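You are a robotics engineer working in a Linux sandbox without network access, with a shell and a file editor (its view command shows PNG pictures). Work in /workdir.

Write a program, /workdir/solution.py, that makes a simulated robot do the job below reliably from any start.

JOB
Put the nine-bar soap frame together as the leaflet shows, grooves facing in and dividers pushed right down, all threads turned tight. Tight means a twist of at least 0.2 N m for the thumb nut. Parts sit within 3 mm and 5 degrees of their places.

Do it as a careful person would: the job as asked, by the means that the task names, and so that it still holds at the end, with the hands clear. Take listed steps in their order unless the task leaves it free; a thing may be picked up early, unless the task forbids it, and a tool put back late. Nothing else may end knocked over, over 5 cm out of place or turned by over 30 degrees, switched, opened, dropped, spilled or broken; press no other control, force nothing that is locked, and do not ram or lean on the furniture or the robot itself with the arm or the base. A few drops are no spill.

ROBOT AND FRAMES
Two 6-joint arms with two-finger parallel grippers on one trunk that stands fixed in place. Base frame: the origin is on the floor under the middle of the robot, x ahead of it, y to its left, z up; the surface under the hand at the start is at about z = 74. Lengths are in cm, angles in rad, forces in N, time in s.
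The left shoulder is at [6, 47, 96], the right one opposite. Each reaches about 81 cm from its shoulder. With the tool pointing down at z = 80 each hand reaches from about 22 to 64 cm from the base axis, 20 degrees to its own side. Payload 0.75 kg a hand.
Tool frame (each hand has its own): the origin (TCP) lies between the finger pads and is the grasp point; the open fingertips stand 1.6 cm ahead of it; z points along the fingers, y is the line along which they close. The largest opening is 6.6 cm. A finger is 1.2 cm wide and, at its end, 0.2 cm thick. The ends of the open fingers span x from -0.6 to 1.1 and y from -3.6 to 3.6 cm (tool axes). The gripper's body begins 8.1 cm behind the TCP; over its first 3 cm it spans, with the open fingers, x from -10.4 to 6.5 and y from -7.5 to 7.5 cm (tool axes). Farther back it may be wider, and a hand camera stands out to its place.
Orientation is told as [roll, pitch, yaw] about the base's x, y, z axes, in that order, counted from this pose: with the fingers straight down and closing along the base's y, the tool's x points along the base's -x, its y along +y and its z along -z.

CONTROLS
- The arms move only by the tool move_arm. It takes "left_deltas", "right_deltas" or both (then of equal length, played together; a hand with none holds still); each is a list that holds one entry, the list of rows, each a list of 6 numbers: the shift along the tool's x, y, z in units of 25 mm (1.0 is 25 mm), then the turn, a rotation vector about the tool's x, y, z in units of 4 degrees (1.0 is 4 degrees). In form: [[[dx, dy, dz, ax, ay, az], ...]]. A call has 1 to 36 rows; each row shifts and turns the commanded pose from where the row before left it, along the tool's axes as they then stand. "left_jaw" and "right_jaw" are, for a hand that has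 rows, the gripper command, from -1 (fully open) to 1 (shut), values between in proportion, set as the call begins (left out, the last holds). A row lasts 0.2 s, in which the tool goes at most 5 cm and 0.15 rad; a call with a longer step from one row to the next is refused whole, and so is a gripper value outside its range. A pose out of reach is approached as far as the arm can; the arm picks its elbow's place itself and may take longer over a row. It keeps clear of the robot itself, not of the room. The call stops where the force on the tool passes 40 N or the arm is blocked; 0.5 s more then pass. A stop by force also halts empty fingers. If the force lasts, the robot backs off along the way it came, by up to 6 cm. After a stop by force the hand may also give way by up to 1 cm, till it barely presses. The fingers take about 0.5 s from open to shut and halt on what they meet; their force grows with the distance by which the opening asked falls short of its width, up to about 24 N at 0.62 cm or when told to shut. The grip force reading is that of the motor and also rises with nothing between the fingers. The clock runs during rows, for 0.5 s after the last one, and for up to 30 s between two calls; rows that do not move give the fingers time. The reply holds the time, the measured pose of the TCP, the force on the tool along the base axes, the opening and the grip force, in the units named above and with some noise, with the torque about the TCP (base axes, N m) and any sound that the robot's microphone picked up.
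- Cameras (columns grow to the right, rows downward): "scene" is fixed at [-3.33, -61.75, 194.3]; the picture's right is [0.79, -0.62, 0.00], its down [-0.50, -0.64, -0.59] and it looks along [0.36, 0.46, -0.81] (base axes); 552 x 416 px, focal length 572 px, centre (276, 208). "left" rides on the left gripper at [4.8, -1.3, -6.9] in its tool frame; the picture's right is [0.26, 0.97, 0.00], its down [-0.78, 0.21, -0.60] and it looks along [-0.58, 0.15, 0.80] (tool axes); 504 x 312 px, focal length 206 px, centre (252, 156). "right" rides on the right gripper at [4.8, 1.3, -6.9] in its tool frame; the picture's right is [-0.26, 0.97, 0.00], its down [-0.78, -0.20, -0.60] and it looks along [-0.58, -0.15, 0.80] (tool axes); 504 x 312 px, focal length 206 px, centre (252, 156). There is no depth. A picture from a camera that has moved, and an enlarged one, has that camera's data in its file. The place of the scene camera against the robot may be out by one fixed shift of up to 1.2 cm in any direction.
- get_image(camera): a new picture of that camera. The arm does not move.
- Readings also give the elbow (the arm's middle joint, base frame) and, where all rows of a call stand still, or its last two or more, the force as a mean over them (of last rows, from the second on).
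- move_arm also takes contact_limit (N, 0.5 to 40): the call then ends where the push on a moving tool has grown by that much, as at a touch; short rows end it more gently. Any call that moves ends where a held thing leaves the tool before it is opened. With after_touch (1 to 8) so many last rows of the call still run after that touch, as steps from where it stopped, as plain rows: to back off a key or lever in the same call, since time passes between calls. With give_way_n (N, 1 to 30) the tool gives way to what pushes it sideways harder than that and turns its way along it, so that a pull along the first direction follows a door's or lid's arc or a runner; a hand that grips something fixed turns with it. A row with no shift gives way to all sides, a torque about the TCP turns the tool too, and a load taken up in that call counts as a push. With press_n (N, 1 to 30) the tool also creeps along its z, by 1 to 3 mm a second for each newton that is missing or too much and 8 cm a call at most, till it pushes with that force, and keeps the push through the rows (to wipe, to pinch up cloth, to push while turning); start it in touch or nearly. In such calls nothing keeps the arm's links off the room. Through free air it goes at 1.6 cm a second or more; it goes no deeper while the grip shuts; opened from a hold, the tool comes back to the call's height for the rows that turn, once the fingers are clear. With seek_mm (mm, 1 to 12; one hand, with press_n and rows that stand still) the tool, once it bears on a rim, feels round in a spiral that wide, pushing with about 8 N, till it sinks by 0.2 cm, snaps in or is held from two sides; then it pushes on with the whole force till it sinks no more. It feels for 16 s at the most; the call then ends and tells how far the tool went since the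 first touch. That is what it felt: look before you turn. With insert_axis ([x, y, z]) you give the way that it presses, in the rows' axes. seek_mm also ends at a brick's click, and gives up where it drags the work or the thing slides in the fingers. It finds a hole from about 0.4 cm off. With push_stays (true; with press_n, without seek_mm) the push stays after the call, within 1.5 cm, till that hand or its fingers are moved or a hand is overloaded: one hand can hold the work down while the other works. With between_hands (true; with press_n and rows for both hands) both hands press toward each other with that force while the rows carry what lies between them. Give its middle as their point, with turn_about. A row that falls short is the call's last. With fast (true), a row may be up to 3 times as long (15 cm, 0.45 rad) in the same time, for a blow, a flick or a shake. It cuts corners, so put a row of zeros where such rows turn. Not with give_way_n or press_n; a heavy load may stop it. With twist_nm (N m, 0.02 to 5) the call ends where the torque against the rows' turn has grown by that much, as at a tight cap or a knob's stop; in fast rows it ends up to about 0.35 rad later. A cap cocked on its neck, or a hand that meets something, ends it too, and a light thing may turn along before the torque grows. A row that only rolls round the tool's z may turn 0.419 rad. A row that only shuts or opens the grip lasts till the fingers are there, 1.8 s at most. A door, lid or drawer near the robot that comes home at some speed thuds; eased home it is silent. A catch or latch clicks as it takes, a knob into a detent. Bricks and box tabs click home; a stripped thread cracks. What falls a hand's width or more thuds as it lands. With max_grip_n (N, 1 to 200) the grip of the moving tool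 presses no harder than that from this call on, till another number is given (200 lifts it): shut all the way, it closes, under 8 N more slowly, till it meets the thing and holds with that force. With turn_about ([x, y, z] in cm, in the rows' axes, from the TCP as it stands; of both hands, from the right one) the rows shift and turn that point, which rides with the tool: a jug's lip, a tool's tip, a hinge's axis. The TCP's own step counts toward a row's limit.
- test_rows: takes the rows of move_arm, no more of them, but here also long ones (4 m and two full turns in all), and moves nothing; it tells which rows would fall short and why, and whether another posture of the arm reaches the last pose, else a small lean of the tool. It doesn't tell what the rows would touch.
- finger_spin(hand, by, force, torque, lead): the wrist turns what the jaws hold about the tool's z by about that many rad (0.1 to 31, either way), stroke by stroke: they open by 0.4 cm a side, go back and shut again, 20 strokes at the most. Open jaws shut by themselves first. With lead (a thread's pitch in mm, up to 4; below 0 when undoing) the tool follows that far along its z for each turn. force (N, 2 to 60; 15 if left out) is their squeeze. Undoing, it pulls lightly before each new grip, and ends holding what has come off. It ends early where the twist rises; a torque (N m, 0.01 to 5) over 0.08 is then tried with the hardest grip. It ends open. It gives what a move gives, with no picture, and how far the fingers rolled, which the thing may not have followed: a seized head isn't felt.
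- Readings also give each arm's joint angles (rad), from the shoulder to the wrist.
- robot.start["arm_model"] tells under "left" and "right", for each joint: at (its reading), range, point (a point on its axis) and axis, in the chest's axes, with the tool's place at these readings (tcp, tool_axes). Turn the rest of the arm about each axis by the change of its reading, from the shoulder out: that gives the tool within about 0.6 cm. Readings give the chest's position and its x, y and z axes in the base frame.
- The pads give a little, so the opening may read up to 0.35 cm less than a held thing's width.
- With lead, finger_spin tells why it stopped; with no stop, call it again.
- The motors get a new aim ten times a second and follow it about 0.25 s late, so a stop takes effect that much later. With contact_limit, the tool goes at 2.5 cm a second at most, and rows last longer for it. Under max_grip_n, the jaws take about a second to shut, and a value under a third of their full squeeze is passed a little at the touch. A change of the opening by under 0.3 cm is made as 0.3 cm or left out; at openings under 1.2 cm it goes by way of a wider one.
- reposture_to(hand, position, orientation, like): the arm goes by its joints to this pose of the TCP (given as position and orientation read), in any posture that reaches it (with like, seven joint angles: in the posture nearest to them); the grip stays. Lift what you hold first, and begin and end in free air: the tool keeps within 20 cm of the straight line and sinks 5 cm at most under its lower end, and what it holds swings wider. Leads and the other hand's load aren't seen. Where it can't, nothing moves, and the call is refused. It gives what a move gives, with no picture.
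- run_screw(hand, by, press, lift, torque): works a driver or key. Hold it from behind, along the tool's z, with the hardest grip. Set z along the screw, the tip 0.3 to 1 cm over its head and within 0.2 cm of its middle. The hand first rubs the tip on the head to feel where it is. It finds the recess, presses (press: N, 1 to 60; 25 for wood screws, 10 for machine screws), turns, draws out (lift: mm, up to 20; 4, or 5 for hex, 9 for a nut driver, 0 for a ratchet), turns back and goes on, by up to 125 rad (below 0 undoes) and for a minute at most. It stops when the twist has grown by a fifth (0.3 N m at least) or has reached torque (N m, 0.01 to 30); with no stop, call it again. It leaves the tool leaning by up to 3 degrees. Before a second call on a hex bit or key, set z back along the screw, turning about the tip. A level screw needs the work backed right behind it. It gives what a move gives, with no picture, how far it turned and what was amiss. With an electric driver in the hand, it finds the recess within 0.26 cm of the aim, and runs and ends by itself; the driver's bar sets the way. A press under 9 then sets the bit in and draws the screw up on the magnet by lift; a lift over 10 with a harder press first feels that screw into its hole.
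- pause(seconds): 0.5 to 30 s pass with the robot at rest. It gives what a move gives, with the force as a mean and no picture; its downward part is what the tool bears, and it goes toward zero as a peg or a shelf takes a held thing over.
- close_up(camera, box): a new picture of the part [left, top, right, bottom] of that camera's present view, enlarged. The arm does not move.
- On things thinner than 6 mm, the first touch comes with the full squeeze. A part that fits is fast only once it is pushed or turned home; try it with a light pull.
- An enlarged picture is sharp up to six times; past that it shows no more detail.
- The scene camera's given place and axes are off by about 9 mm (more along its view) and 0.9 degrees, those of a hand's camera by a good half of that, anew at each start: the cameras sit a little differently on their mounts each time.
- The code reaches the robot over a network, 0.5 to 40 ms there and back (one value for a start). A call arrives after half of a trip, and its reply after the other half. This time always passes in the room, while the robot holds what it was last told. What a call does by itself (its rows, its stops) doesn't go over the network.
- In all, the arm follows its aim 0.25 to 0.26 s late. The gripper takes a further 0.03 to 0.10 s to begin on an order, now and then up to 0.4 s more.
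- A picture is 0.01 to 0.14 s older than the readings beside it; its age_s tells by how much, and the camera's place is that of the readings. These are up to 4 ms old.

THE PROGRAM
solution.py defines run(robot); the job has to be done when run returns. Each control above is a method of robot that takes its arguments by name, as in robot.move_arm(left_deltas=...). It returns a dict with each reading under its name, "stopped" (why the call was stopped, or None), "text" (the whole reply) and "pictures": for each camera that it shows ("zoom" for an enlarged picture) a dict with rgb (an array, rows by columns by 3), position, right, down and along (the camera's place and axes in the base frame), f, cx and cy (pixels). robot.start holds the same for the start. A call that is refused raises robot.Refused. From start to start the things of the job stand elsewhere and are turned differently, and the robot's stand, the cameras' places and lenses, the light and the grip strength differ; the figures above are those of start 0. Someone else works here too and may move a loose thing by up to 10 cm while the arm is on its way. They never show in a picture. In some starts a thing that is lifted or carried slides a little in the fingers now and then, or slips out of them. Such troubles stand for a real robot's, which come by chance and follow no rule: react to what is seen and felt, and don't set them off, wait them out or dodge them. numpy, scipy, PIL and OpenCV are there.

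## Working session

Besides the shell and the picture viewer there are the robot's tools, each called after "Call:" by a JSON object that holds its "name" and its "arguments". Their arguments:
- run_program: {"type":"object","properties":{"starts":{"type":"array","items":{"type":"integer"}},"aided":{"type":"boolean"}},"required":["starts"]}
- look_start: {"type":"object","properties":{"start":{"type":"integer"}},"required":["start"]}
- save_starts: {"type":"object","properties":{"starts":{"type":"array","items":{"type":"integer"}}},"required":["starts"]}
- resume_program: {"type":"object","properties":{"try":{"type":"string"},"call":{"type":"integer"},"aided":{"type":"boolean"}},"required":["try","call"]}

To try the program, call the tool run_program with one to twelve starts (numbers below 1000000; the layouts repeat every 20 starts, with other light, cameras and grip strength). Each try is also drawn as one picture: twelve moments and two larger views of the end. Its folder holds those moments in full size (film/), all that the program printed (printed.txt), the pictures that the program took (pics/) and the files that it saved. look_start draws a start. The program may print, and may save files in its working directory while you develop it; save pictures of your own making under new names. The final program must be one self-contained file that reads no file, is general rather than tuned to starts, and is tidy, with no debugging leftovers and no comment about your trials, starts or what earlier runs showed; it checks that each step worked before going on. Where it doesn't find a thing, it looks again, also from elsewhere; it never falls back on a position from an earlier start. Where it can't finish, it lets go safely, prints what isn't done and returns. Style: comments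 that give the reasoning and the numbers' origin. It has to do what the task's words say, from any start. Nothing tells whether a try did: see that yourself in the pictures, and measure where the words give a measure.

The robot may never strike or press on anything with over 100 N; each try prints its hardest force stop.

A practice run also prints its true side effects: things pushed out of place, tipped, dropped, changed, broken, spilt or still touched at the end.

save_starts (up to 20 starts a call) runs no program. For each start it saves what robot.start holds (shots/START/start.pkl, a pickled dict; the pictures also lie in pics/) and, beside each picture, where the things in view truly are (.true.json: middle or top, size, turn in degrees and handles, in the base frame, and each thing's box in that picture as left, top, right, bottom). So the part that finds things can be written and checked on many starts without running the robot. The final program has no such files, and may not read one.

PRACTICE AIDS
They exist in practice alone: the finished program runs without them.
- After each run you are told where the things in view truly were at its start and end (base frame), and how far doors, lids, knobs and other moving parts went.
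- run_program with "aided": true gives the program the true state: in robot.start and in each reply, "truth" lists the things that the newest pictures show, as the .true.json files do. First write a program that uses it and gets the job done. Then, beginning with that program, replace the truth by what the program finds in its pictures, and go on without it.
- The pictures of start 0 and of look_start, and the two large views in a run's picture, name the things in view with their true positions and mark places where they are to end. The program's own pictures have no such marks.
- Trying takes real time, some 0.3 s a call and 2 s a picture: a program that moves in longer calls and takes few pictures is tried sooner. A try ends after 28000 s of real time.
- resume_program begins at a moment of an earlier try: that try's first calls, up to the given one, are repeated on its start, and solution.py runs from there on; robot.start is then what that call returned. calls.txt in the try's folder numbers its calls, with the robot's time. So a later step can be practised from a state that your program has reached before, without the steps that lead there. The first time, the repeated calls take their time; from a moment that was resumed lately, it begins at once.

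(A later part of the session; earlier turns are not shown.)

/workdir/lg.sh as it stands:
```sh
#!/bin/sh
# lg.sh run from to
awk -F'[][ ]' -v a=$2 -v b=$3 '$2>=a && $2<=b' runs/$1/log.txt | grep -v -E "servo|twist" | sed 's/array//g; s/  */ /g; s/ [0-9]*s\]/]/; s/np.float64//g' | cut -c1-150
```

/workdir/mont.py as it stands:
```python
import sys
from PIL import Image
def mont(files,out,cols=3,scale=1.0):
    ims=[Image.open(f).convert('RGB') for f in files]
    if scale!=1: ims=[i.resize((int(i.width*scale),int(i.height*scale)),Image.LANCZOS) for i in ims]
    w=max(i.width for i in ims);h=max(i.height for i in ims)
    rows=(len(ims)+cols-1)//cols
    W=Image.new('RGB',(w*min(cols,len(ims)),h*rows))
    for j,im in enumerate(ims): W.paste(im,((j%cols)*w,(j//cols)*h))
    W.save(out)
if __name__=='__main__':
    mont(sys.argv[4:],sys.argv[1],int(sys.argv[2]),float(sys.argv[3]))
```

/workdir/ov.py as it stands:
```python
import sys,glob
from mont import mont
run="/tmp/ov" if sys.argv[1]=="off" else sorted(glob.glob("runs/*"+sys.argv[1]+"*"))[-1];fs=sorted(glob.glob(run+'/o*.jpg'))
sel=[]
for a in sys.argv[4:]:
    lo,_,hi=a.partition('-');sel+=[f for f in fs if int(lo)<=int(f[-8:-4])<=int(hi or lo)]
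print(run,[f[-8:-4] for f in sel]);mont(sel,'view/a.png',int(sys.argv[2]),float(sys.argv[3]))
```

Call:
{"name": "run_program", "arguments": {"starts": [180,181,183,184,185,186,187,188,189,192,194,197], "aided": true}}

```text
start 180: the program ran to its end; ended at 1886 s after 1029 calls; force stops 0; side effects: none; picture: runs/034_start180/film.png
truly, at the start (base frame, cm): frame base middle [51.7, -1.7, 78.4], turned 170.0 degrees; frame side middle [53.2, 30.9, 77.1], turned -88.0 degrees; frame side middle [57.6, 31.0, 77.1], turned -88.0 degrees; frame end middle [53.8, -27.5, 77.1], turned -90.0 degrees; frame end middle [58.2, -27.5, 77.1], turned -90.0 degrees; long divider middle [45.6, 30.7, 76.9], turned -88.0 degrees; long divider middle [49.2, 30.8, 76.9], turned -88.0 degrees; cross divider middle [46.2, -27.5, 76.9], turned -90.0 degrees; cross divider middle [49.8, -27.5, 76.9], turned -90.0 degrees; clamp bar middle [41.4, 30.5, 76.2], turned -88.0 degrees; clamp bar middle [30.6, 28.8, 74.6], turned -95.0 degrees; thumb nut middle [32.0, -6.2, 74.8], turned -146.0 degrees; thumb nut middle [39.7, -25.1, 75.6], turned 90.0 degrees; thumb nut middle [38.5, -30.6, 75.6], turned -5.0 degrees; thumb nut middle [69.7, -37.5, 74.8], turned -123.0 degrees; long parts rack middle [47.6, 30.7, 75.1], turned -88.0 degrees
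truly, at the end (base frame, cm): frame base middle [38.6, 1.1, 78.4], turned 176.0 degrees; frame side middle [39.3, 9.1, 77.9], turned -5.0 degrees; frame side middle [38.0, -6.9, 77.9], turned 176.0 degrees; frame end middle [28.2, 1.9, 77.9], turned 85.0 degrees; frame end middle [49.0, 0.2, 77.9], turned -94.0 degrees; long divider middle [38.8, 3.6, 78.1], turned -5.0 degrees; long divider middle [38.4, -1.4, 78.1], turned -5.0 degrees; cross divider middle [35.2, 1.4, 78.1], turned -95.0 degrees; cross divider middle [42.0, 0.8, 78.1], turned -95.0 degrees; clamp bar middle [38.1, -6.9, 80.8], turned -5.0 degrees; clamp bar middle [39.3, 9.1, 80.8], turned -5.0 degrees; thumb nut middle [26.2, -6.0, 82.2], turned 127.0 degrees; thumb nut middle [49.7, -7.8, 82.2], turned -19.0 degrees; thumb nut middle [27.5, 10.1, 82.2], turned -71.0 degrees; thumb nut middle [51.0, 8.2, 82.2], turned -138.0 degrees; long parts rack middle [47.7, 30.7, 75.1], turned -88.0 degrees
The frame is together and all nuts are tight.
7.  ])}
[1026 2130s] tight 39.3 [0.24 0.31 0.36] [0.   0.04 0.07] TRUE [51.0, 8.2, 82.2] y-138.0 t0
[1026 2130s] checkpoint t 1872.3
[1029 2134s] end

start 181: the program ran to its end; ended at 1548 s after 840 calls; force stops 0; side effects: none; picture: runs/034_start181/film.png
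truly, at the start (base frame, cm): frame base middle [51.2, -0.5, 78.4], turned -90.0 degrees; frame side middle [53.6, 29.6, 77.1], turned -88.0 degrees; frame side middle [58.0, 29.7, 77.1], turned -88.0 degrees; frame end middle [53.8, -27.5, 77.1], turned -90.0 degrees; frame end middle [58.2, -27.5, 77.1], turned -90.0 degrees; long divider middle [46.0, 29.3, 76.9], turned -88.0 degrees; long divider middle [49.6, 29.4, 76.9], turned -88.0 degrees; cross divider middle [46.2, -27.5, 76.9], turned -90.0 degrees; cross divider middle [49.8, -27.5, 76.9], turned -90.0 degrees; clamp bar middle [41.8, 29.1, 76.2], turned -88.0 degrees; clamp bar middle [34.0, 21.1, 75.2], turned -105.0 degrees; thumb nut middle [66.3, -13.3, 74.8], turned -130.0 degrees; thumb nut middle [39.7, -25.1, 75.6], turned 90.0 degrees; thumb nut middle [39.7, -29.9, 75.6], turned 90.0 degrees; thumb nut middle [51.6, -40.2, 74.8], turned -4.0 degrees; short parts rack middle [48.2, -27.5, 75.1], turned -90.0 degrees
truly, at the end (base frame, cm): frame base middle [38.1, -2.5, 78.4], turned -90.0 degrees; frame end middle [38.2, -13.0, 77.9], turned -180.0 degrees; frame end middle [38.1, 7.9, 77.9], turned 0.0 degrees; long divider middle [35.6, -2.5, 78.1], turned -90.0 degrees; long divider middle [40.7, -2.5, 78.1], turned 90.0 degrees; cross divider middle [38.2, -5.8, 78.1], turned -179.0 degrees; cross divider middle [38.2, 0.9, 78.1], turned -180.0 degrees; clamp bar middle [46.2, -2.6, 80.8], turned 90.0 degrees; clamp bar middle [30.1, -2.7, 80.8], turned -90.0 degrees; thumb nut middle [30.1, -14.4, 82.2], turned 16.0 degrees; thumb nut middle [30.0, 9.2, 82.2], turned 75.0 degrees; long parts rack middle [48.0, 29.4, 75.1], turned -88.0 degrees; short parts rack middle [48.1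, -27.5, 75.1], turned -90.0 degrees; microwave door middle [5.6, -73.6, 104.0], turned to 0.0 degrees (shut 0.0, open 100.0)
truly, parts that move: microwave door turns from 0 (shut) to 100 (open) degrees: 0 at the start, 0 to 0 on the way, 0 at the end
The frame is together and all nuts are tight.
5, 324.  ])}
[837 1759s] tight 39.6 [0.2  0.26 0.36] [0.   0.01 0.03] TRUE [30.0, 9.2, 82.2] y75.0 t0
[837 1759s] checkpoint t 1532.7
[840 1763s] end

start 183: the program ran to its end; ended at 1703 s after 974 calls; force stops 0; side effects: none; picture: runs/034_start183/film.png
truly, at the start (base frame, cm): frame base middle [45.6, -15.9, 78.4], turned -93.0 degrees; frame side middle [48.8, 14.7, 77.1], turned -92.0 degrees; frame side middle [53.2, 14.6, 77.1], turned -92.0 degrees; frame end middle [48.8, -42.5, 77.1], turned -90.0 degrees; frame end middle [53.2, -42.5, 77.1], turned -90.0 degrees; long divider middle [41.2, 15.0, 76.9], turned -92.0 degrees; long divider middle [44.8, 14.9, 76.9], turned -92.0 degrees; cross divider middle [41.2, -42.5, 76.9], turned -90.0 degrees; cross divider middle [44.8, -42.5, 76.9], turned -90.0 degrees; clamp bar middle [37.0, 15.1, 76.2], turned -92.0 degrees; clamp bar middle [28.7, 7.0, 75.0], turned -88.0 degrees; thumb nut middle [28.6, -16.6, 74.8], turned -21.0 degrees; thumb nut middle [34.7, -40.1, 75.6], turned 90.0 degrees; thumb nut middle [33.9, -48.1, 75.6], turned 157.0 degrees; thumb nut middle [53.5, -57.1, 74.8], turned 97.0 degrees; short parts rack middle [43.2, -42.5, 75.1], turned -90.0 degrees
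truly, at the end (base frame, cm): frame base middle [32.4, -15.1, 78.4], turned -90.0 degrees; frame side middle [24.4, -15.1, 77.9], turned 90.0 degrees; frame side middle [40.5, -15.1, 77.9], turned -90.0 degrees; frame end middle [32.5, -25.5, 77.9], turned -180.0 degrees; frame end middle [32.4, -4.6, 77.9], turned 0.0 degrees; long divider middle [29.9, -15.1, 78.1], turned 90.0 degrees; long divider middle [35.0, -15.1, 78.1], turned -90.0 degrees; cross divider middle [32.5, -18.4, 78.1], turned -180.0 degrees; cross divider middle [32.5, -11.7, 78.1], turned -180.0 degrees; clamp bar middle [40.6, -15.0, 80.8], turned -90.0 degrees; clamp bar middle [24.4, -15.1, 80.8], turned 90.0 degrees; thumb nut middle [40.5, -3.3, 82.2], turned 50.0 degrees; thumb nut middle [24.4, -26.9, 82.2], turned 27.0 degrees; thumb nut middle [24.4, -3.3, 82.2], turned 0.0 degrees; thumb nut middle [40.5, -26.9, 82.2], turned 35.0 degrees; short parts rack middle [43.2, -42.5, 75.1], turned -90.0 degrees
The frame is together and all nuts are tight.
3, 263.  ])}
[971 1938s] tight 42.4 [0.25 0.33 0.48] [0.01 0.01 0.05] TRUE [24.4, -3.3, 82.2] y0.0 t0
[971 1938s] checkpoint t 1688.5
[974 1943s] end

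start 184: the program ran to its end; ended at 1883 s after 1015 calls; force stops 0; side effects: none; picture: runs/034_start184/film.png
truly, at the start (base frame, cm): frame base middle [46.6, 3.4, 78.4], turned -177.0 degrees; frame side middle [49.5, 30.3, 77.1], turned -91.0 degrees; frame side middle [53.9, 30.3, 77.1], turned -91.0 degrees; frame end middle [48.8, -22.5, 77.1], turned -90.0 degrees; frame end middle [53.2, -22.5, 77.1], turned -90.0 degrees; long divider middle [41.9, 30.5, 76.9], turned -91.0 degrees; long divider middle [45.5, 30.4, 76.9], turned -91.0 degrees; cross divider middle [41.2, -22.5, 76.9], turned -90.0 degrees; cross divider middle [44.8, -22.5, 76.9], turned -90.0 degrees; clamp bar middle [37.7, 30.5, 76.2], turned -91.0 degrees; clamp bar middle [29.2, 35.0, 75.0], turned 81.0 degrees; thumb nut middle [27.3, -6.8, 74.8], turned -19.0 degrees; thumb nut middle [34.7, -20.1, 75.6], turned 90.0 degrees; thumb nut middle [34.7, -24.9, 75.6], turned 90.0 degrees; thumb nut middle [41.9, -35.8, 74.8], turned 25.0 degrees; long parts rack middle [43.9, 30.4, 75.1], turned -91.0 degrees
truly, at the end (base frame, cm): frame base middle [34.9, 0.4, 78.4], turned 171.0 degrees; frame side middle [36.1, 8.4, 77.9], turned -9.0 degrees; frame side middle [33.6, -7.6, 77.9], turned 171.0 degrees; frame end middle [45.2, -1.2, 77.9], turned -99.0 degrees; frame end middle [24.6, 2.0, 77.9], turned 81.0 degrees; long divider middle [35.2, 2.9, 78.1], turned -9.0 degrees; long divider middle [34.5, -2.1, 78.1], turned -9.0 degrees; cross divider middle [31.6, 0.9, 78.1], turned -99.0 degrees; cross divider middle [38.2, -0.1, 78.1], turned -99.0 degrees; clamp bar middle [36.1, 8.3, 80.8], turned -9.0 degrees; clamp bar middle [33.7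, -7.7, 80.8], turned 171.0 degrees; thumb nut middle [24.4, 10.2, 82.2], turned 176.0 degrees; thumb nut middle [22.0, -5.8, 82.2], turned 36.0 degrees; thumb nut middle [47.8, 6.6, 82.2], turned 21.0 degrees; thumb nut middle [45.3, -9.3, 82.2], turned -37.0 degrees; long parts rack middle [43.9, 30.4, 75.1], turned -91.0 degrees
The frame is together and all nuts are tight.
248.  ])}
[1012 2145s] tight 39.9 [0.25 0.28 0.38] [0.04 0.01 0.07] TRUE [47.8, 6.6, 82.2] y21.0 t0
[1012 2145s] checkpoint t 1871.4
[1015 2148s] end

start 185: the program ran to its end; ended at 1534 s after 863 calls; force stops 0; side effects: none; picture: runs/034_start185/film.png
truly, at the start (base frame, cm): frame base middle [49.5, -15.5, 78.4], turned -82.0 degrees; frame side middle [50.1, 14.6, 77.1], turned -92.0 degrees; frame side middle [54.5, 14.5, 77.1], turned -92.0 degrees; frame end middle [48.8, -42.5, 77.1], turned -90.0 degrees; frame end middle [53.2, -42.5, 77.1], turned -90.0 degrees; long divider middle [42.5, 14.9, 76.9], turned -92.0 degrees; long divider middle [46.1, 14.8, 76.9], turned -92.0 degrees; cross divider middle [41.2, -42.5, 76.9], turned -90.0 degrees; cross divider middle [44.8, -42.5, 76.9], turned -90.0 degrees; clamp bar middle [38.3, 15.0, 76.2], turned -92.0 degrees; clamp bar middle [31.5, 15.1, 75.7], turned -81.0 degrees; thumb nut middle [31.0, -8.7, 74.8], turned 173.0 degrees; thumb nut middle [34.7, -40.1, 75.6], turned 90.0 degrees; thumb nut middle [34.7, -44.9, 75.6], turned 90.0 degrees; thumb nut middle [37.8, -59.7, 74.8], turned 99.0 degrees; short parts rack middle [43.2, -42.5, 75.1], turned -90.0 degrees
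truly, at the end (base frame, cm): frame base middle [33.3, -13.8, 78.4], turned -92.0 degrees; frame side middle [25.2, -13.5, 77.9], turned 88.0 degrees; frame side middle [41.3, -14.1, 77.9], turned -92.0 degrees; frame end middle [32.9, -24.3, 77.9], turned 178.0 degrees; frame end middle [33.7, -3.4, 77.9], turned -2.0 degrees; long divider middle [30.8, -13.7, 78.1], turned 88.0 degrees; long divider middle [35.9, -13.9, 78.1], turned -92.0 degrees; cross divider middle [33.2, -17.2, 78.1], turned 178.0 degrees; cross divider middle [33.5, -10.4, 78.1], turned 178.0 degrees; clamp bar middle [41.4, -14.1, 80.8], turned -92.0 degrees; clamp bar middle [25.3, -13.7, 80.8], turned 88.0 degrees; thumb nut middle [41.8, -2.3, 82.2], turned 31.0 degrees; thumb nut middle [24.9, -25.4, 82.2], turned 37.0 degrees; thumb nut middle [40.9, -25.9, 82.2], turned 45.0 degrees; thumb nut middle [25.7, -1.8, 82.2], turned -106.0 degrees; short parts rack middle [43.1, -42.5, 75.1], turned -90.0 degrees
The frame is together and all nuts are tight.
251.  ])}
[860 1719s] tight 42.8 [0.29 0.32 0.48] [0.02 0.   0.04] TRUE [25.7, -1.8, 82.2] y-106.0 t0
[860 1719s] checkpoint t 1520.9
[863 1722s] end

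start 186: the program ran to its end; ended at 1678 s after 966 calls; force stops 0; side effects: none; picture: runs/034_start186/film.png
truly, at the start (base frame, cm): frame base middle [51.2, -0.5, 78.4], turned -90.0 degrees; frame side middle [53.5, 29.7, 77.1], turned -86.0 degrees; frame side middle [57.9, 30.0, 77.1], turned -86.0 degrees; frame end middle [53.8, -27.5, 77.1], turned -90.0 degrees; frame end middle [58.2, -27.5, 77.1], turned -90.0 degrees; long divider middle [46.0, 29.2, 76.9], turned -86.0 degrees; long divider middle [49.5, 29.4, 76.9], turned -86.0 degrees; cross divider middle [46.2, -27.5, 76.9], turned -90.0 degrees; cross divider middle [49.8, -27.5, 76.9], turned -90.0 degrees; clamp bar middle [41.8, 28.9, 76.2], turned -86.0 degrees; clamp bar middle [33.2, 20.6, 74.6], turned -86.0 degrees; thumb nut middle [37.1, -17.9, 75.6], turned -119.0 degrees; thumb nut middle [39.7, -25.1, 75.6], turned 90.0 degrees; thumb nut middle [39.7, -29.9, 75.6], turned 90.0 degrees; thumb nut middle [32.5, -32.8, 74.8], turned -67.0 degrees; long parts rack middle [48.0, 29.3, 75.1], turned -86.0 degrees
truly, at the end (base frame, cm): frame base middle [38.0, -2.2, 78.4], turned -92.0 degrees; frame side middle [46.1, -2.5, 77.9], turned -92.0 degrees; frame side middle [30.0, -1.8, 77.9], turned 88.0 degrees; frame end middle [37.7, -12.6, 77.9], turned 178.0 degrees; frame end middle [38.4, 8.3, 77.9], turned -2.0 degrees; long divider middle [35.5, -2.0, 78.1], turned -92.0 degrees; long divider middle [40.6, -2.2, 78.1], turned -92.0 degrees; cross divider middle [38.0, -5.5, 78.1], turned 178.0 degrees; cross divider middle [38.3, 1.2, 78.1], turned 178.0 degrees; clamp bar middle [46.2, -2.5, 80.8], turned 88.0 degrees; clamp bar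 middle [30.1, -1.9, 80.8], turned -92.0 degrees; thumb nut middle [45.6, -14.3, 82.2], turned -25.0 degrees; thumb nut middle [30.5, 9.9, 82.2], turned 51.0 degrees; thumb nut middle [46.6, 9.3, 82.2], turned 101.0 degrees; thumb nut middle [29.5, -13.6, 82.2], turned -119.0 degrees; long parts rack middle [47.8, 29.3, 75.1], turned -86.0 degrees
The frame is together and all nuts are tight.
 , 265.  ])}
[962 1898s] tight 40.0 [0.28 0.33 0.42] [0.03 0.01 0.04] TRUE [30.5, 9.9, 82.2] y51.0 t0
[962 1898s] checkpoint t 1662.1
[966 1903s] end

start 187: the program ran to its end; ended at 1639 s after 880 calls; force stops 0; side effects: none; picture: runs/034_start187/film.png
truly, at the start (base frame, cm): frame base middle [48.1, -1.8, 78.4], turned -177.0 degrees; frame side middle [50.4, 31.1, 77.1], turned -85.0 degrees; frame side middle [54.8, 31.5, 77.1], turned -85.0 degrees; frame end middle [48.8, -27.5, 77.1], turned -90.0 degrees; frame end middle [53.2, -27.5, 77.1], turned -90.0 degrees; long divider middle [42.8, 30.5, 76.9], turned -85.0 degrees; long divider middle [46.4, 30.8, 76.9], turned -85.0 degrees; cross divider middle [41.2, -27.5, 76.9], turned -90.0 degrees; cross divider middle [44.8, -27.5, 76.9], turned -90.0 degrees; clamp bar middle [38.6, 30.1, 76.2], turned -85.0 degrees; clamp bar middle [27.6, 37.3, 74.6], turned 90.0 degrees; thumb nut middle [42.9, -43.0, 74.8], turned 175.0 degrees; thumb nut middle [34.7, -25.1, 75.6], turned 90.0 degrees; thumb nut middle [34.7, -29.9, 75.6], turned 90.0 degrees; thumb nut middle [27.9, -24.5, 74.8], turned 14.0 degrees; short parts rack middle [43.2, -27.5, 75.1], turned -90.0 degrees
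truly, at the end (base frame, cm): frame base middle [35.1, 2.2, 78.4], turned 177.0 degrees; frame side middle [35.6, 10.3, 77.9], turned -3.0 degrees; frame side middle [34.7, -5.8, 77.9], turned 177.0 degrees; frame end middle [45.5, 1.6, 77.9], turned -93.0 degrees; frame end middle [24.7, 2.9, 77.9], turned 87.0 degrees; long divider middle [35.3, 4.8, 78.1], turned -4.0 degrees; long divider middle [35.0, -0.2, 78.1], turned -3.0 degrees; cross divider middle [31.8, 2.5, 78.1], turned -93.0 degrees; cross divider middle [38.5, 2.1, 78.1], turned -93.0 degrees; clamp bar middle [35.5, 10.3, 80.8], turned -4.0 degrees; clamp bar middle [34.7, -5.9, 80.8], turned -3.0 degrees; thumb nut middle [23.8, 10.9, 82.2], turned 160.0 degrees; thumb nut middle [47.3, 9.6, 82.2], turned -13.0 degrees; thumb nut middle [46.4, -6.5, 82.2], turned -2.0 degrees; thumb nut middle [22.8, -5.1, 82.2], turned -63.0 degrees; long parts rack middle [44.8, 30.6, 75.1], turned -85.0 degrees
The frame is together and all nuts are tight.
, 274.  ])}
[877 1939s] tight 40.7 [0.29 0.3  0.38] [0.05 0.09 0.04] TRUE [47.3, 9.6, 82.2] y-13.0 t0
[877 1939s] checkpoint t 1625.1
[880 1944s] end

start 188: the program ran to its end; ended at 1934 s after 1053 calls; force stops 0; side effects: none; picture: runs/034_start188/film.png
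truly, at the start (base frame, cm): frame base middle [48.4, -12.0, 78.4], turned 11.0 degrees; frame side middle [48.9, 18.8, 77.1], turned -106.0 degrees; frame side middle [53.1, 17.5, 77.1], turned -106.0 degrees; frame end middle [48.8, -37.5, 77.1], turned -90.0 degrees; frame end middle [53.2, -37.5, 77.1], turned -90.0 degrees; long divider middle [41.6, 20.9, 76.9], turned -106.0 degrees; long divider middle [45.0, 19.9, 76.9], turned -106.0 degrees; cross divider middle [41.2, -37.5, 76.9], turned -90.0 degrees; cross divider middle [44.8, -37.5, 76.9], turned -90.0 degrees; clamp bar middle [37.5, 22.1, 76.2], turned -106.0 degrees; clamp bar middle [33.7, 23.2, 76.2], turned -106.0 degrees; thumb nut middle [29.5, -20.0, 74.8], turned 147.0 degrees; thumb nut middle [34.7, -35.1, 75.6], turned 90.0 degrees; thumb nut middle [34.7, -39.9, 75.6], turned 90.0 degrees; thumb nut middle [36.3, -53.1, 74.8], turned -89.0 degrees; short parts rack middle [43.2, -37.5, 75.1], turned -90.0 degrees
truly, at the end (base frame, cm): frame base middle [36.8, -6.2, 78.4], turned -8.0 degrees; frame side middle [37.9, 1.8, 77.9], turned -8.0 degrees; frame side middle [35.8, -14.2, 77.9], turned 172.0 degrees; frame end middle [47.2, -7.6, 77.9], turned -98.0 degrees; frame end middle [26.4, -4.8, 77.9], turned 82.0 degrees; long divider middle [37.2, -3.6, 78.1], turned 172.0 degrees; long divider middle [36.5, -8.7, 78.1], turned 172.0 degrees; cross divider middle [33.5, -5.7, 78.1], turned -98.0 degrees; cross divider middle [40.1, -6.6, 78.1], turned -98.0 degrees; clamp bar middle [35.9, -14.2, 80.8], turned 172.0 degrees; clamp bar middle [37.9, 1.6, 80.8], turned 172.0 degrees; thumb nut middle [49.6, 0.2, 82.2], turned -55.0 degrees; thumb nut middle [26.2, 3.3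, 82.2], turned -83.0 degrees; short parts rack middle [43.2, -37.5, 75.1], turned -90.0 degrees; long parts rack middle [43.3, 20.4, 75.1], turned -106.0 degrees
The frame is together and all nuts are tight.
81.  ])}
[1050 2156s] tight 39.8 [0.13 0.26 0.4 ] [0.01 0.04 0.02] TRUE [49.6, 0.2, 82.2] y-55.0 t0
[1050 2156s] checkpoint t 1919.2
[1053 2160s] end

start 189: the program ran to its end; ended at 2147 s after 1280 calls; force stops 0; side effects: none; picture: runs/034_start189/film.png
truly, at the start (base frame, cm): frame base middle [57.2, -7.7, 78.4], turned 171.0 degrees; frame side middle [59.0, 22.9, 77.1], turned -86.0 degrees; frame side middle [63.4, 23.2, 77.1], turned -86.0 degrees; frame end middle [58.8, -32.5, 77.1], turned -90.0 degrees; frame end middle [63.2, -32.5, 77.1], turned -90.0 degrees; long divider middle [51.4, 22.3, 76.9], turned -86.0 degrees; long divider middle [55.0, 22.6, 76.9], turned -86.0 degrees; cross divider middle [51.2, -32.5, 76.9], turned -90.0 degrees; cross divider middle [54.8, -32.5, 76.9], turned -90.0 degrees; clamp bar middle [47.3, 22.0, 76.2], turned -86.0 degrees; clamp bar middle [41.5, 27.0, 76.2], turned -87.0 degrees; thumb nut middle [51.3, -48.3, 74.8], turned 66.0 degrees; thumb nut middle [44.7, -30.1, 75.6], turned 90.0 degrees; thumb nut middle [44.7, -34.9, 75.6], turned 90.0 degrees; thumb nut middle [37.0, -29.7, 74.8], turned 60.0 degrees; short parts rack middle [53.2, -32.5, 75.1], turned -90.0 degrees
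truly, at the end (base frame, cm): frame base middle [44.3, -2.9, 78.4], turned 180.0 degrees; frame side middle [44.3, 5.2, 77.9], turned 0.0 degrees; frame side middle [44.2, -11.0, 77.9], turned 180.0 degrees; frame end middle [33.8, -2.9, 77.9], turned 90.0 degrees; frame end middle [54.7, -2.9, 77.9], turned -90.0 degrees; long divider middle [44.2, -0.3, 78.1], turned 180.0 degrees; long divider middle [44.2, -5.4, 78.1], turned 0.0 degrees; cross divider middle [40.9, -2.8, 78.1], turned -90.0 degrees; cross divider middle [47.6, -2.9, 78.1], turned -90.0 degrees; clamp bar middle [44.4, 5.1, 80.8], turned 0.0 degrees; clamp bar middle [44.3, -11.0, 80.8], turned 179.0 degrees; thumb nut middle [32.4, -10.9, 82.2], turned 51.0 degrees; thumb nut middle [32.5, 5.2, 82.2], turned 56.0 degrees; thumb nut middle [56.0, -11.0, 82.2], turned 40.0 degrees; thumb nut middle [56.1, 5.1, 82.2], turned 81.0 degrees; short parts rack middle [53.4, -32.5, 75.1], turned -90.0 degrees
The frame is together and all nuts are tight.
343.  ])}
[1277 2182s] tight 21.8 [0.13 0.24 0.39] [0.01 0.02 0.05] TRUE [56.1, 5.1, 82.2] y81.0 t0
[1277 2182s] checkpoint t 2132.7
[1280 2185s] end

start 192: the program ran to its end; ended at 2071 s after 1083 calls; force stops 0; side effects: none; picture: runs/034_start192/film.png
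truly, at the start (base frame, cm): frame base middle [55.8, 0.4, 78.4], turned -90.0 degrees; frame side middle [53.0, 30.7, 77.1], turned -88.0 degrees; frame side middle [57.4, 30.9, 77.1], turned -88.0 degrees; frame end middle [53.8, -27.5, 77.1], turned -90.0 degrees; frame end middle [58.2, -27.5, 77.1], turned -90.0 degrees; long divider middle [45.4, 30.5, 76.9], turned -88.0 degrees; long divider middle [49.0, 30.6, 76.9], turned -88.0 degrees; cross divider middle [46.2, -27.5, 76.9], turned -90.0 degrees; cross divider middle [49.8, -27.5, 76.9], turned -90.0 degrees; clamp bar middle [41.2, 30.4, 76.2], turned -88.0 degrees; clamp bar middle [33.7, 37.7, 75.6], turned -81.0 degrees; thumb nut middle [31.3, -31.6, 74.8], turned -33.0 degrees; thumb nut middle [39.7, -25.1, 75.6], turned 90.0 degrees; thumb nut middle [39.7, -29.9, 75.6], turned 90.0 degrees; thumb nut middle [35.7, 0.2, 74.8], turned -65.0 degrees; long parts rack middle [47.4, 30.6, 75.1], turned -88.0 degrees
truly, at the end (base frame, cm): frame base middle [36.3, -1.2, 78.4], turned -89.0 degrees; frame side middle [44.4, -1.0, 77.9], turned -89.0 degrees; frame side middle [28.3, -1.3, 77.9], turned 91.0 degrees; frame end middle [36.5, -11.6, 77.9], turned -179.0 degrees; frame end middle [36.1, 9.2, 77.9], turned 1.0 degrees; long divider middle [33.8, -1.2, 78.1], turned -89.0 degrees; long divider middle [38.8, -1.1, 78.1], turned -89.0 degrees; cross divider middle [36.4, -4.5, 78.1], turned -179.0 degrees; cross divider middle [36.2, 2.2, 78.1], turned 1.0 degrees; clamp bar middle [28.3, -1.3, 80.8], turned -89.0 degrees; clamp bar middle [44.5, -1.0, 80.8], turned 91.0 degrees; thumb nut middle [28.5, -13.2, 82.2], turned -96.0 degrees; thumb nut middle [44.2, 10.7, 82.2],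 turned 78.0 degrees; thumb nut middle [44.6, -12.9, 82.2], turned 41.0 degrees; thumb nut middle [28.1, 10.4, 82.2], turned 118.0 degrees; long parts rack middle [47.4, 30.6, 75.1], turned -88.0 degrees
The frame is together and all nuts are tight.
2.  ])}
[1079 2324s] tight 39.6 [0.21 0.3  0.46] [0.04 0.01 0.05] TRUE [28.1, 10.4, 82.2] y118.0 t0
[1079 2324s] checkpoint t 2054.5
[1083 2329s] end

start 194: the program ran to its end; ended at 1558 s after 684 calls; force stops 0; side effects: none; picture: runs/034_start194/film.png
truly, at the start (base frame, cm): frame base middle [50.7, 4.8, 78.4], turned -91.0 degrees; frame side middle [53.0, 34.2, 77.1], turned -91.0 degrees; frame side middle [57.4, 34.2, 77.1], turned -91.0 degrees; frame end middle [53.8, -22.5, 77.1], turned -90.0 degrees; frame end middle [58.2, -22.5, 77.1], turned -90.0 degrees; long divider middle [45.4, 34.4, 76.9], turned -91.0 degrees; long divider middle [49.0, 34.3, 76.9], turned -91.0 degrees; cross divider middle [46.2, -22.5, 76.9], turned -90.0 degrees; cross divider middle [49.8, -22.5, 76.9], turned -90.0 degrees; clamp bar middle [41.2, 34.5, 76.2], turned -91.0 degrees; clamp bar middle [37.2, 34.6, 76.2], turned -91.0 degrees; thumb nut middle [36.0, -31.8, 75.6], turned -29.0 degrees; thumb nut middle [39.7, -20.1, 75.6], turned 90.0 degrees; thumb nut middle [39.7, -24.9, 75.6], turned 90.0 degrees; thumb nut middle [34.2, -25.1, 75.0], turned -165.0 degrees; short parts rack middle [48.2, -22.5, 75.1], turned -90.0 degrees
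truly, at the end (base frame, cm): frame base middle [39.3, 2.8, 78.4], turned -85.0 degrees; frame side middle [47.4, 3.4, 77.9], turned -85.0 degrees; frame side middle [31.3, 2.0, 77.9], turned 95.0 degrees; frame end middle [40.2, -7.7, 77.9], turned -175.0 degrees; frame end middle [38.5, 13.2, 77.9], turned 5.0 degrees; long divider middle [36.8, 2.5, 78.1], turned 95.0 degrees; long divider middle [41.9, 3.0, 78.1], turned 95.0 degrees; cross divider middle [39.7, -0.6, 78.1], turned -175.0 degrees; cross divider middle [39.1, 6.1, 78.1], turned -175.0 degrees; clamp bar middle [47.4, 3.4, 80.8], turned 95.0 degrees; clamp bar middle [31.4, 2.0, 80.8], turned -85.0 degrees; thumb nut middle [35.8, -31.8, 75.6], turned -29.0 degrees; thumb nut middle [39.6, -20.1, 75.6], turned 90.0 degrees; thumb nut middle [39.5, -24.9, 75.6], turned 90.0 degrees; thumb nut middle [34.2, -25.1, 75.0], turned -165.0 degrees; long parts rack middle [47.4, 34.4, 75.1], turned -91.0 degrees
truly, parts that move: microwave door turns from 0 (shut) to 100 (open) degrees: 0 at the start, 0 to 0 on the way, 0 at the end
Not done: 1 bar(s) not in place, 4 nut(s) not in place, 4 nut(s) not tight. Last trouble: a bar is nowhere to be seen.
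und ['bar']
[661 2093s] TROUBLE a bar is nowhere to be seen
[681 2144s] found ['bar']
[681 2144s] TROUBLE a bar is nowhere to be seen
[684 2153s] end

start 197: the program ran to its end; ended at 1638 s after 875 calls; force stops 0; side effects: none; picture: runs/034_start197/film.png
truly, at the start (base frame, cm): frame base middle [51.5, -0.7, 78.4], turned -91.0 degrees; frame side middle [54.9, 31.9, 77.1], turned -91.0 degrees; frame side middle [59.3, 31.8, 77.1], turned -91.0 degrees; frame end middle [53.8, -27.5, 77.1], turned -90.0 degrees; frame end middle [58.2, -27.5, 77.1], turned -90.0 degrees; long divider middle [47.3, 32.0, 76.9], turned -91.0 degrees; long divider middle [50.9, 31.9, 76.9], turned -91.0 degrees; cross divider middle [46.2, -27.5, 76.9], turned -90.0 degrees; cross divider middle [49.8, -27.5, 76.9], turned -90.0 degrees; clamp bar middle [43.1, 32.1, 76.2], turned -91.0 degrees; clamp bar middle [29.2, 20.8, 74.6], turned 90.0 degrees; thumb nut middle [39.0, -41.4, 74.8], turned 60.0 degrees; thumb nut middle [39.7, -25.1, 75.6], turned 90.0 degrees; thumb nut middle [39.7, -29.9, 75.6], turned 90.0 degrees; thumb nut middle [30.4, -33.6, 74.8], turned 1.0 degrees; short parts rack middle [48.2, -27.5, 75.1], turned -90.0 degrees
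truly, at the end (base frame, cm): frame base middle [37.7, -2.4, 78.4], turned -90.0 degrees; frame side middle [45.7, -2.4, 77.9], turned -90.0 degrees; frame side middle [29.6, -2.4, 77.9], turned 90.0 degrees; frame end middle [37.6, -12.9, 77.9], turned 180.0 degrees; frame end middle [37.7, 8.0, 77.9], turned 0.0 degrees; long divider middle [35.1, -2.4, 78.1], turned -90.0 degrees; long divider middle [40.2, -2.4, 78.1], turned -90.0 degrees; cross divider middle [37.7, -5.7, 78.1], turned 180.0 degrees; cross divider middle [37.8, 1.0, 78.1], turned 0.0 degrees; clamp bar middle [45.8, -2.4, 80.8], turned 89.0 degrees; clamp bar middle [29.7, -2.4, 80.8], turned 90.0 degrees; thumb nut middle [45.6, -14.3, 82.2], turned 8.0 degrees; thumb nut middle [29.5, -14.1, 82.2], turned 45.0 degrees; thumb nut middle [29.7, 9.5, 82.2], turned 63.0 degrees; thumb nut middle [45.8, 9.3, 82.2], turned 16.0 degrees; long parts rack middle [49.2, 32.0, 75.1], turned -91.0 degrees
The frame is together and all nuts are tight.
6, 209.  ])}
[872 1821s] tight 39.2 [0.25 0.28 0.36] [0.02 0.01 0.04] TRUE [29.7, 9.5, 82.2] y63.0 t0
[872 1821s] checkpoint t 1625.2
[875 1825s] end
```

```bash
cd /workdir; grep -c TROUBLE runs/034_*/log.txt; ./lg.sh 034_start194 0 2000 | grep -n -E "TROUBLE|seated|plan" | head -40
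```

```text
runs/034_start180/log.txt:1
runs/034_start181/log.txt:0
runs/034_start183/log.txt:0
runs/034_start184/log.txt:2
runs/034_start185/log.txt:0
runs/034_start186/log.txt:0
runs/034_start187/log.txt:0
runs/034_start188/log.txt:2
runs/034_start189/log.txt:1
runs/034_start192/log.txt:5
runs/034_start194/log.txt:11
runs/034_start197/log.txt:0
15:[38] plan side left 0.1 True [0.35 0. 4.25] [ 0. 180. 0.]
30:[76] seated side [0.05 0.04 0.05 0.05 0.05 0.02] TRUE [31.4, 2.0, 77.9] y95.0 t0
32:[76] plan side left 0.7 True [0.87 0. 4.37] [179.56 0. -12.56]
47:[111] seated side [-0.04 -0.03 0.02 -0.04 -0.02 0.05] TRUE [47.4, 3.4, 77.9] y-85.0 t0
49:[111] plan end right 0.1 True [0.35 0. 4.25] [ 0. 180. 0.]
64:[144] seated end [ 0.04 -0.02 0.03 0.04 0.13 0.13] TRUE [40.3, -7.6, 77.9] y-175.0 t0
66:[144] plan end right 4.6 False [-0.87 0. 4.37] [ 0. 172. 0.]
77:[168] plan end left 0.0 True [-0.35 0. 4.25] [180. 0. 0.]
84:[177] TROUBLE the arm was stopped: stopped in row 9 (left hand): the held thing left the tool; the commanded pose is now the measured one
87:[190] plan end left 3.0 True [2.28 0. 4.5 ] [176.39 0. -35.89]
93:[196] TROUBLE a end is not where it was
108:[237] plan end left 0.6 True [1.56 0. 4.27] [ -0. -172. -0.]
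118:[262] seated end [-0.05 0.08 0.04 -0.05 0.08 0.02] TRUE [38.5, 13.2, 77.9] y5.0 t0
120:[262] plan long divider left 0.3 True [-0.35 0. 3.85] [180. 0. 0.]
133:[299] seated long divider [0.12 0.06 0.04 0.12 0.1 0.04] TRUE [36.9, 2.5, 78.1] y95.0 t0
135:[299] plan long divider left 0.3 True [-0.35 0. 3.85] [180. 0. 0.]
148:[331] seated long divider [0.1 0.1 0.04 0.1 0.09 0.04] TRUE [42.0, 2.9, 78.1] y95.0 t0
150:[331] plan cross divider right 0.2 True [-0.65 0. 3.85] [ 0. 180. 0.]
165:[372] seated cross divider [ 0.1 -0.05 0.03 0.1 0.01 0.08] TRUE [39.7, -0.5, 78.1] y-175.0 t0
167:[372] plan cross divider right 2.9 True [-0.93 0. 3.82] [176.39 0. 35.89]
182:[416] seated cross divider [ 0.06 -0.12 0.07 0.06 -0.07 0.06] TRUE [39.1, 6.1, 78.1] y-175.0 t0
184:[416] plan bar left 0.1 True [-0.35 0. 1.8 ] [180. 0. 0.]
197:[451] seated bar [-0.11 -0.11 0.03 -0.11 -0.12 0.03] TRUE [31.4, 2.0, 80.8] y-85.0 t0
199:[451] plan bar left 0.8 True [-1.56 0. 1.82] [179.56 0. 12.56]
215:[489] TROUBLE the bar does not sit in its place: [[ 0.09 0.11 -0.3 ]
216:[490] plan bar left 1.2 True [-1.87 0. 1.92] [ 0. 172. 0.]
234:[536] TROUBLE the bar does not sit in its place: [[-0. 0.17 -0.09]
235:[537] plan bar left 4.2 True [1.07 0. 1.77] [176.39 0. 35.89]
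238:[543] TROUBLE a bar is not where it was
243:[582] TROUBLE a bar is nowhere to be seen
245:[603] TROUBLE a bar is nowhere to be seen
247:[627] TROUBLE a bar is nowhere to be seen
249:[644] TROUBLE a bar is nowhere to be seen
251:[661] TROUBLE a bar is nowhere to be seen
253:[681] TROUBLE a bar is nowhere to be seen
```

```bash
cd /workdir && for r in runs/034_*; do [ $r != runs/034_start194 ] && grep TROUBLE $r/log.txt | cut -c1-150 | sed "s/^/$(basename $r | cut -c10-) /"; done
```

```text
180 [419 1013s] TROUBLE the bar has turned in the fingers so that it cannot be put in
184 [308 824s] TROUBLE a cross divider is not where it was
184 [323 898s] TROUBLE a cross divider is not where it was
188 [25 316s] TROUBLE a nut is not where it was
188 [404 994s] TROUBLE the arm was stopped: stopped in row 12 (left hand): the held thing left the tool; the commanded pose is now the measured one
189 [1062 1958s] TROUBLE the left hand stays 1.7 cm short of [56.  3. 84.]
192 [25 343s] TROUBLE a nut is not where it was
192 [159 556s] TROUBLE the side does not sit in its place: [[-0.28 -0.01  0.16]
192 [205 617s] TROUBLE the side does not sit in its place: [[-0.13  0.01  0.14]
192 [438 1071s] TROUBLE the cross divider does not sit in its place: [[-0.28 -0.01  0.42]
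192 [718 1799s] TROUBLE a nut is not where it was
```

```bash
cd /workdir && ./lg.sh 034_start194 451 545; grep -A1 "does not sit" runs/034_start19[24]/log.txt | cut -c1-140; python3 ov.py 034_start194 3 0.5 486-489 533-536 539-543
```

```text
[451] judged {base: ([ 0.85, 0.81, 1931. ]), bar: ([ 0.93, 0.9 , 430. ])}
[451] seated bar [-0.11 -0.11 0.03 -0.11 -0.12 0.03] TRUE [31.4, 2.0, 80.8] y-85.0 t0
[451] checkpoint t 896.0
[451] plan bar left 0.8 True [-1.56 0. 1.82] [179.56 0. 12.56]
[453] judged {base: ([ 0.9 , 0.87, 206. ]), bar: ([ 1. , 0.94, 54. ])}
[455] judged {base: ([ 0.91, 0.86, 107. ]), bar: ([ 0.99, 0.94, 108. ])}
[458] shut bar 1.89 [-0.07 0. 0.03] [ 0.25 -0.07 -0.16]
[461] stand by right 0.78 False
[461] stand by right 0.71 True
[465] judged {base: ([ 0.84, 0.81, 2197. ]), bar: ([ 0.89, 0.89, 424. ])}
[465] over bar [-0.06 0. 5.14 -0.05 -0.05 5.56]
[469] judged {base: ([ 0.84, 0.83, 1911. ]), bar: ([ 0.93, 0.92, 420. ])}
[469] over bar [-0.15 -0.04 2.33 -0.15 0. 2.4 ]
[473] judged {base: ([ 0.84, 0.83, 1986. ]), bar: ([ 0.87, 0.86, 381. ])}
[473] over bar [ 0.03 0.1 3.36 0.04 -0.05 3.46]
[481] judged {base: ([ 0.82, 0.82, 1861. ]), bar: ([ 0.88, 0.88, 385. ])}
[481] entered [ 0.01 -0.02 1.18 0.01 -0.03 1.27]
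[483] down [ 0.04 0.11 0.06 0.04 0.02 -0.1 ]
[489] judged {base: ([ 0.85, 0.83, 2337. ]), bar: ([ 0.9 , 0.89, 487. ])}
[489] TROUBLE the bar does not sit in its place: [[ 0.09 0.11 -0.3 ]
[490] plan bar left 1.2 True [-1.87 0. 1.92] [ 0. 172. 0.]
[493] judged {base: ([ 0.91, 0.89, 364. ]), bar: ([ 0.92, 0.75, 65. ])}
[495] judged {base: ([ 0.88, 0.83, 342. ]), bar: ([ 0.91, 0.53, 44. ])}
[501] shut bar 1.89 [ 0.03 -0.08 -0.07] [0.19 0.29 0.07]
[503] stand by right 0.83 True
[506] judged {base: ([ 0.85, 0.81, 2277. ]), bar: ([ 0.84, 0.82, 381. ])}
[506] over bar [-0.06 -0.14 5.97 -0.05 -0.02 5.23]
[510] judged {base: ([ 0.84, 0.79, 2072. ]), bar: ([ 0.92, 0.91, 396. ])}
[510] over bar [0.03 0.15 4.09 0.03 0.23 3.81]
[514] judged {base: ([ 0.84, 0.82, 2097. ]), bar: ([ 0.94, 0.93, 402. ])}
[514] over bar [0.06 0.13 3.76 0.06 0.04 3.66]
[522] judged {base: ([ 0.85, 0.82, 1887. ]), bar: ([ 0.71, 0.29, 385. ])}
[525] in hand [0.37 0.4 0.32 0.36 0.46 0.34 0.37 0.38 0.4 ]
[528] wider bar [ 0.78 0.52 382. ] [ 0.89 0.81 377. ]
[528] judged {base: ([ 0.86, 0.84, 1871. ]), bar: ([ 0.89, 0.81, 377. ])}
[528] entered [-0.08 0.18 1.03 -0.08 0.09 1.29]
[530] down [ 0.08 0.12 0.09 0.08 0.06 -0.02]
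[536] judged {base: ([ 0.88, 0.83, 2290. ]), bar: ([ 0.68, 0.6 , 489. ])}
[536] TROUBLE the bar does not sit in its place: [[-0. 0.17 -0.09]
[537] plan bar left 4.2 True [1.07 0. 1.77] [176.39 0. 35.89]
[541] judged {base: ([ 0.92, 0.9 , 531. ]), bar: ([ 0.83, 0.29, 92. ])}
[543] judged {base: ([ 0.9 , 0.88, 1645. ]), bar: ([ 0.71, 0.22, 273. ])}
[543] TROUBLE a bar is not where it was
runs/034_start192/log.txt:[159 556s] TROUBLE the side does not sit in its place: [[-0.28 -0.01  0.16]
runs/034_start192/log.txt- [-0.28  0.07  0.31]]
--
runs/034_start192/log.txt:[205 617s] TROUBLE the side does not sit in its place: [[-0.13  0.01  0.14]
runs/034_start192/log.txt- [-0.13  0.16  0.43]]
--
runs/034_start192/log.txt:[438 1071s] TROUBLE the cross divider does not sit in its place: [[-0.28 -0.01  0.42]
runs/034_start192/log.txt- [-0.27  0.02  0.18]]
--
runs/034_start194/log.txt:[489 1514s] TROUBLE the bar does not sit in its place: [[ 0.09  0.11 -0.3 ]
runs/034_start194/log.txt- [ 0.1   0.01  0.49]]
--
runs/034_start194/log.txt:[536 1591s] TROUBLE the bar does not sit in its place: [[-0.    0.17 -0.09]
runs/034_start194/log.txt- [ 0.01 -0.01  0.54]]
runs/034_start194 ['0487', '0488', '0489', '0534', '0535', '0536', '0541', '0542', '0543']
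```

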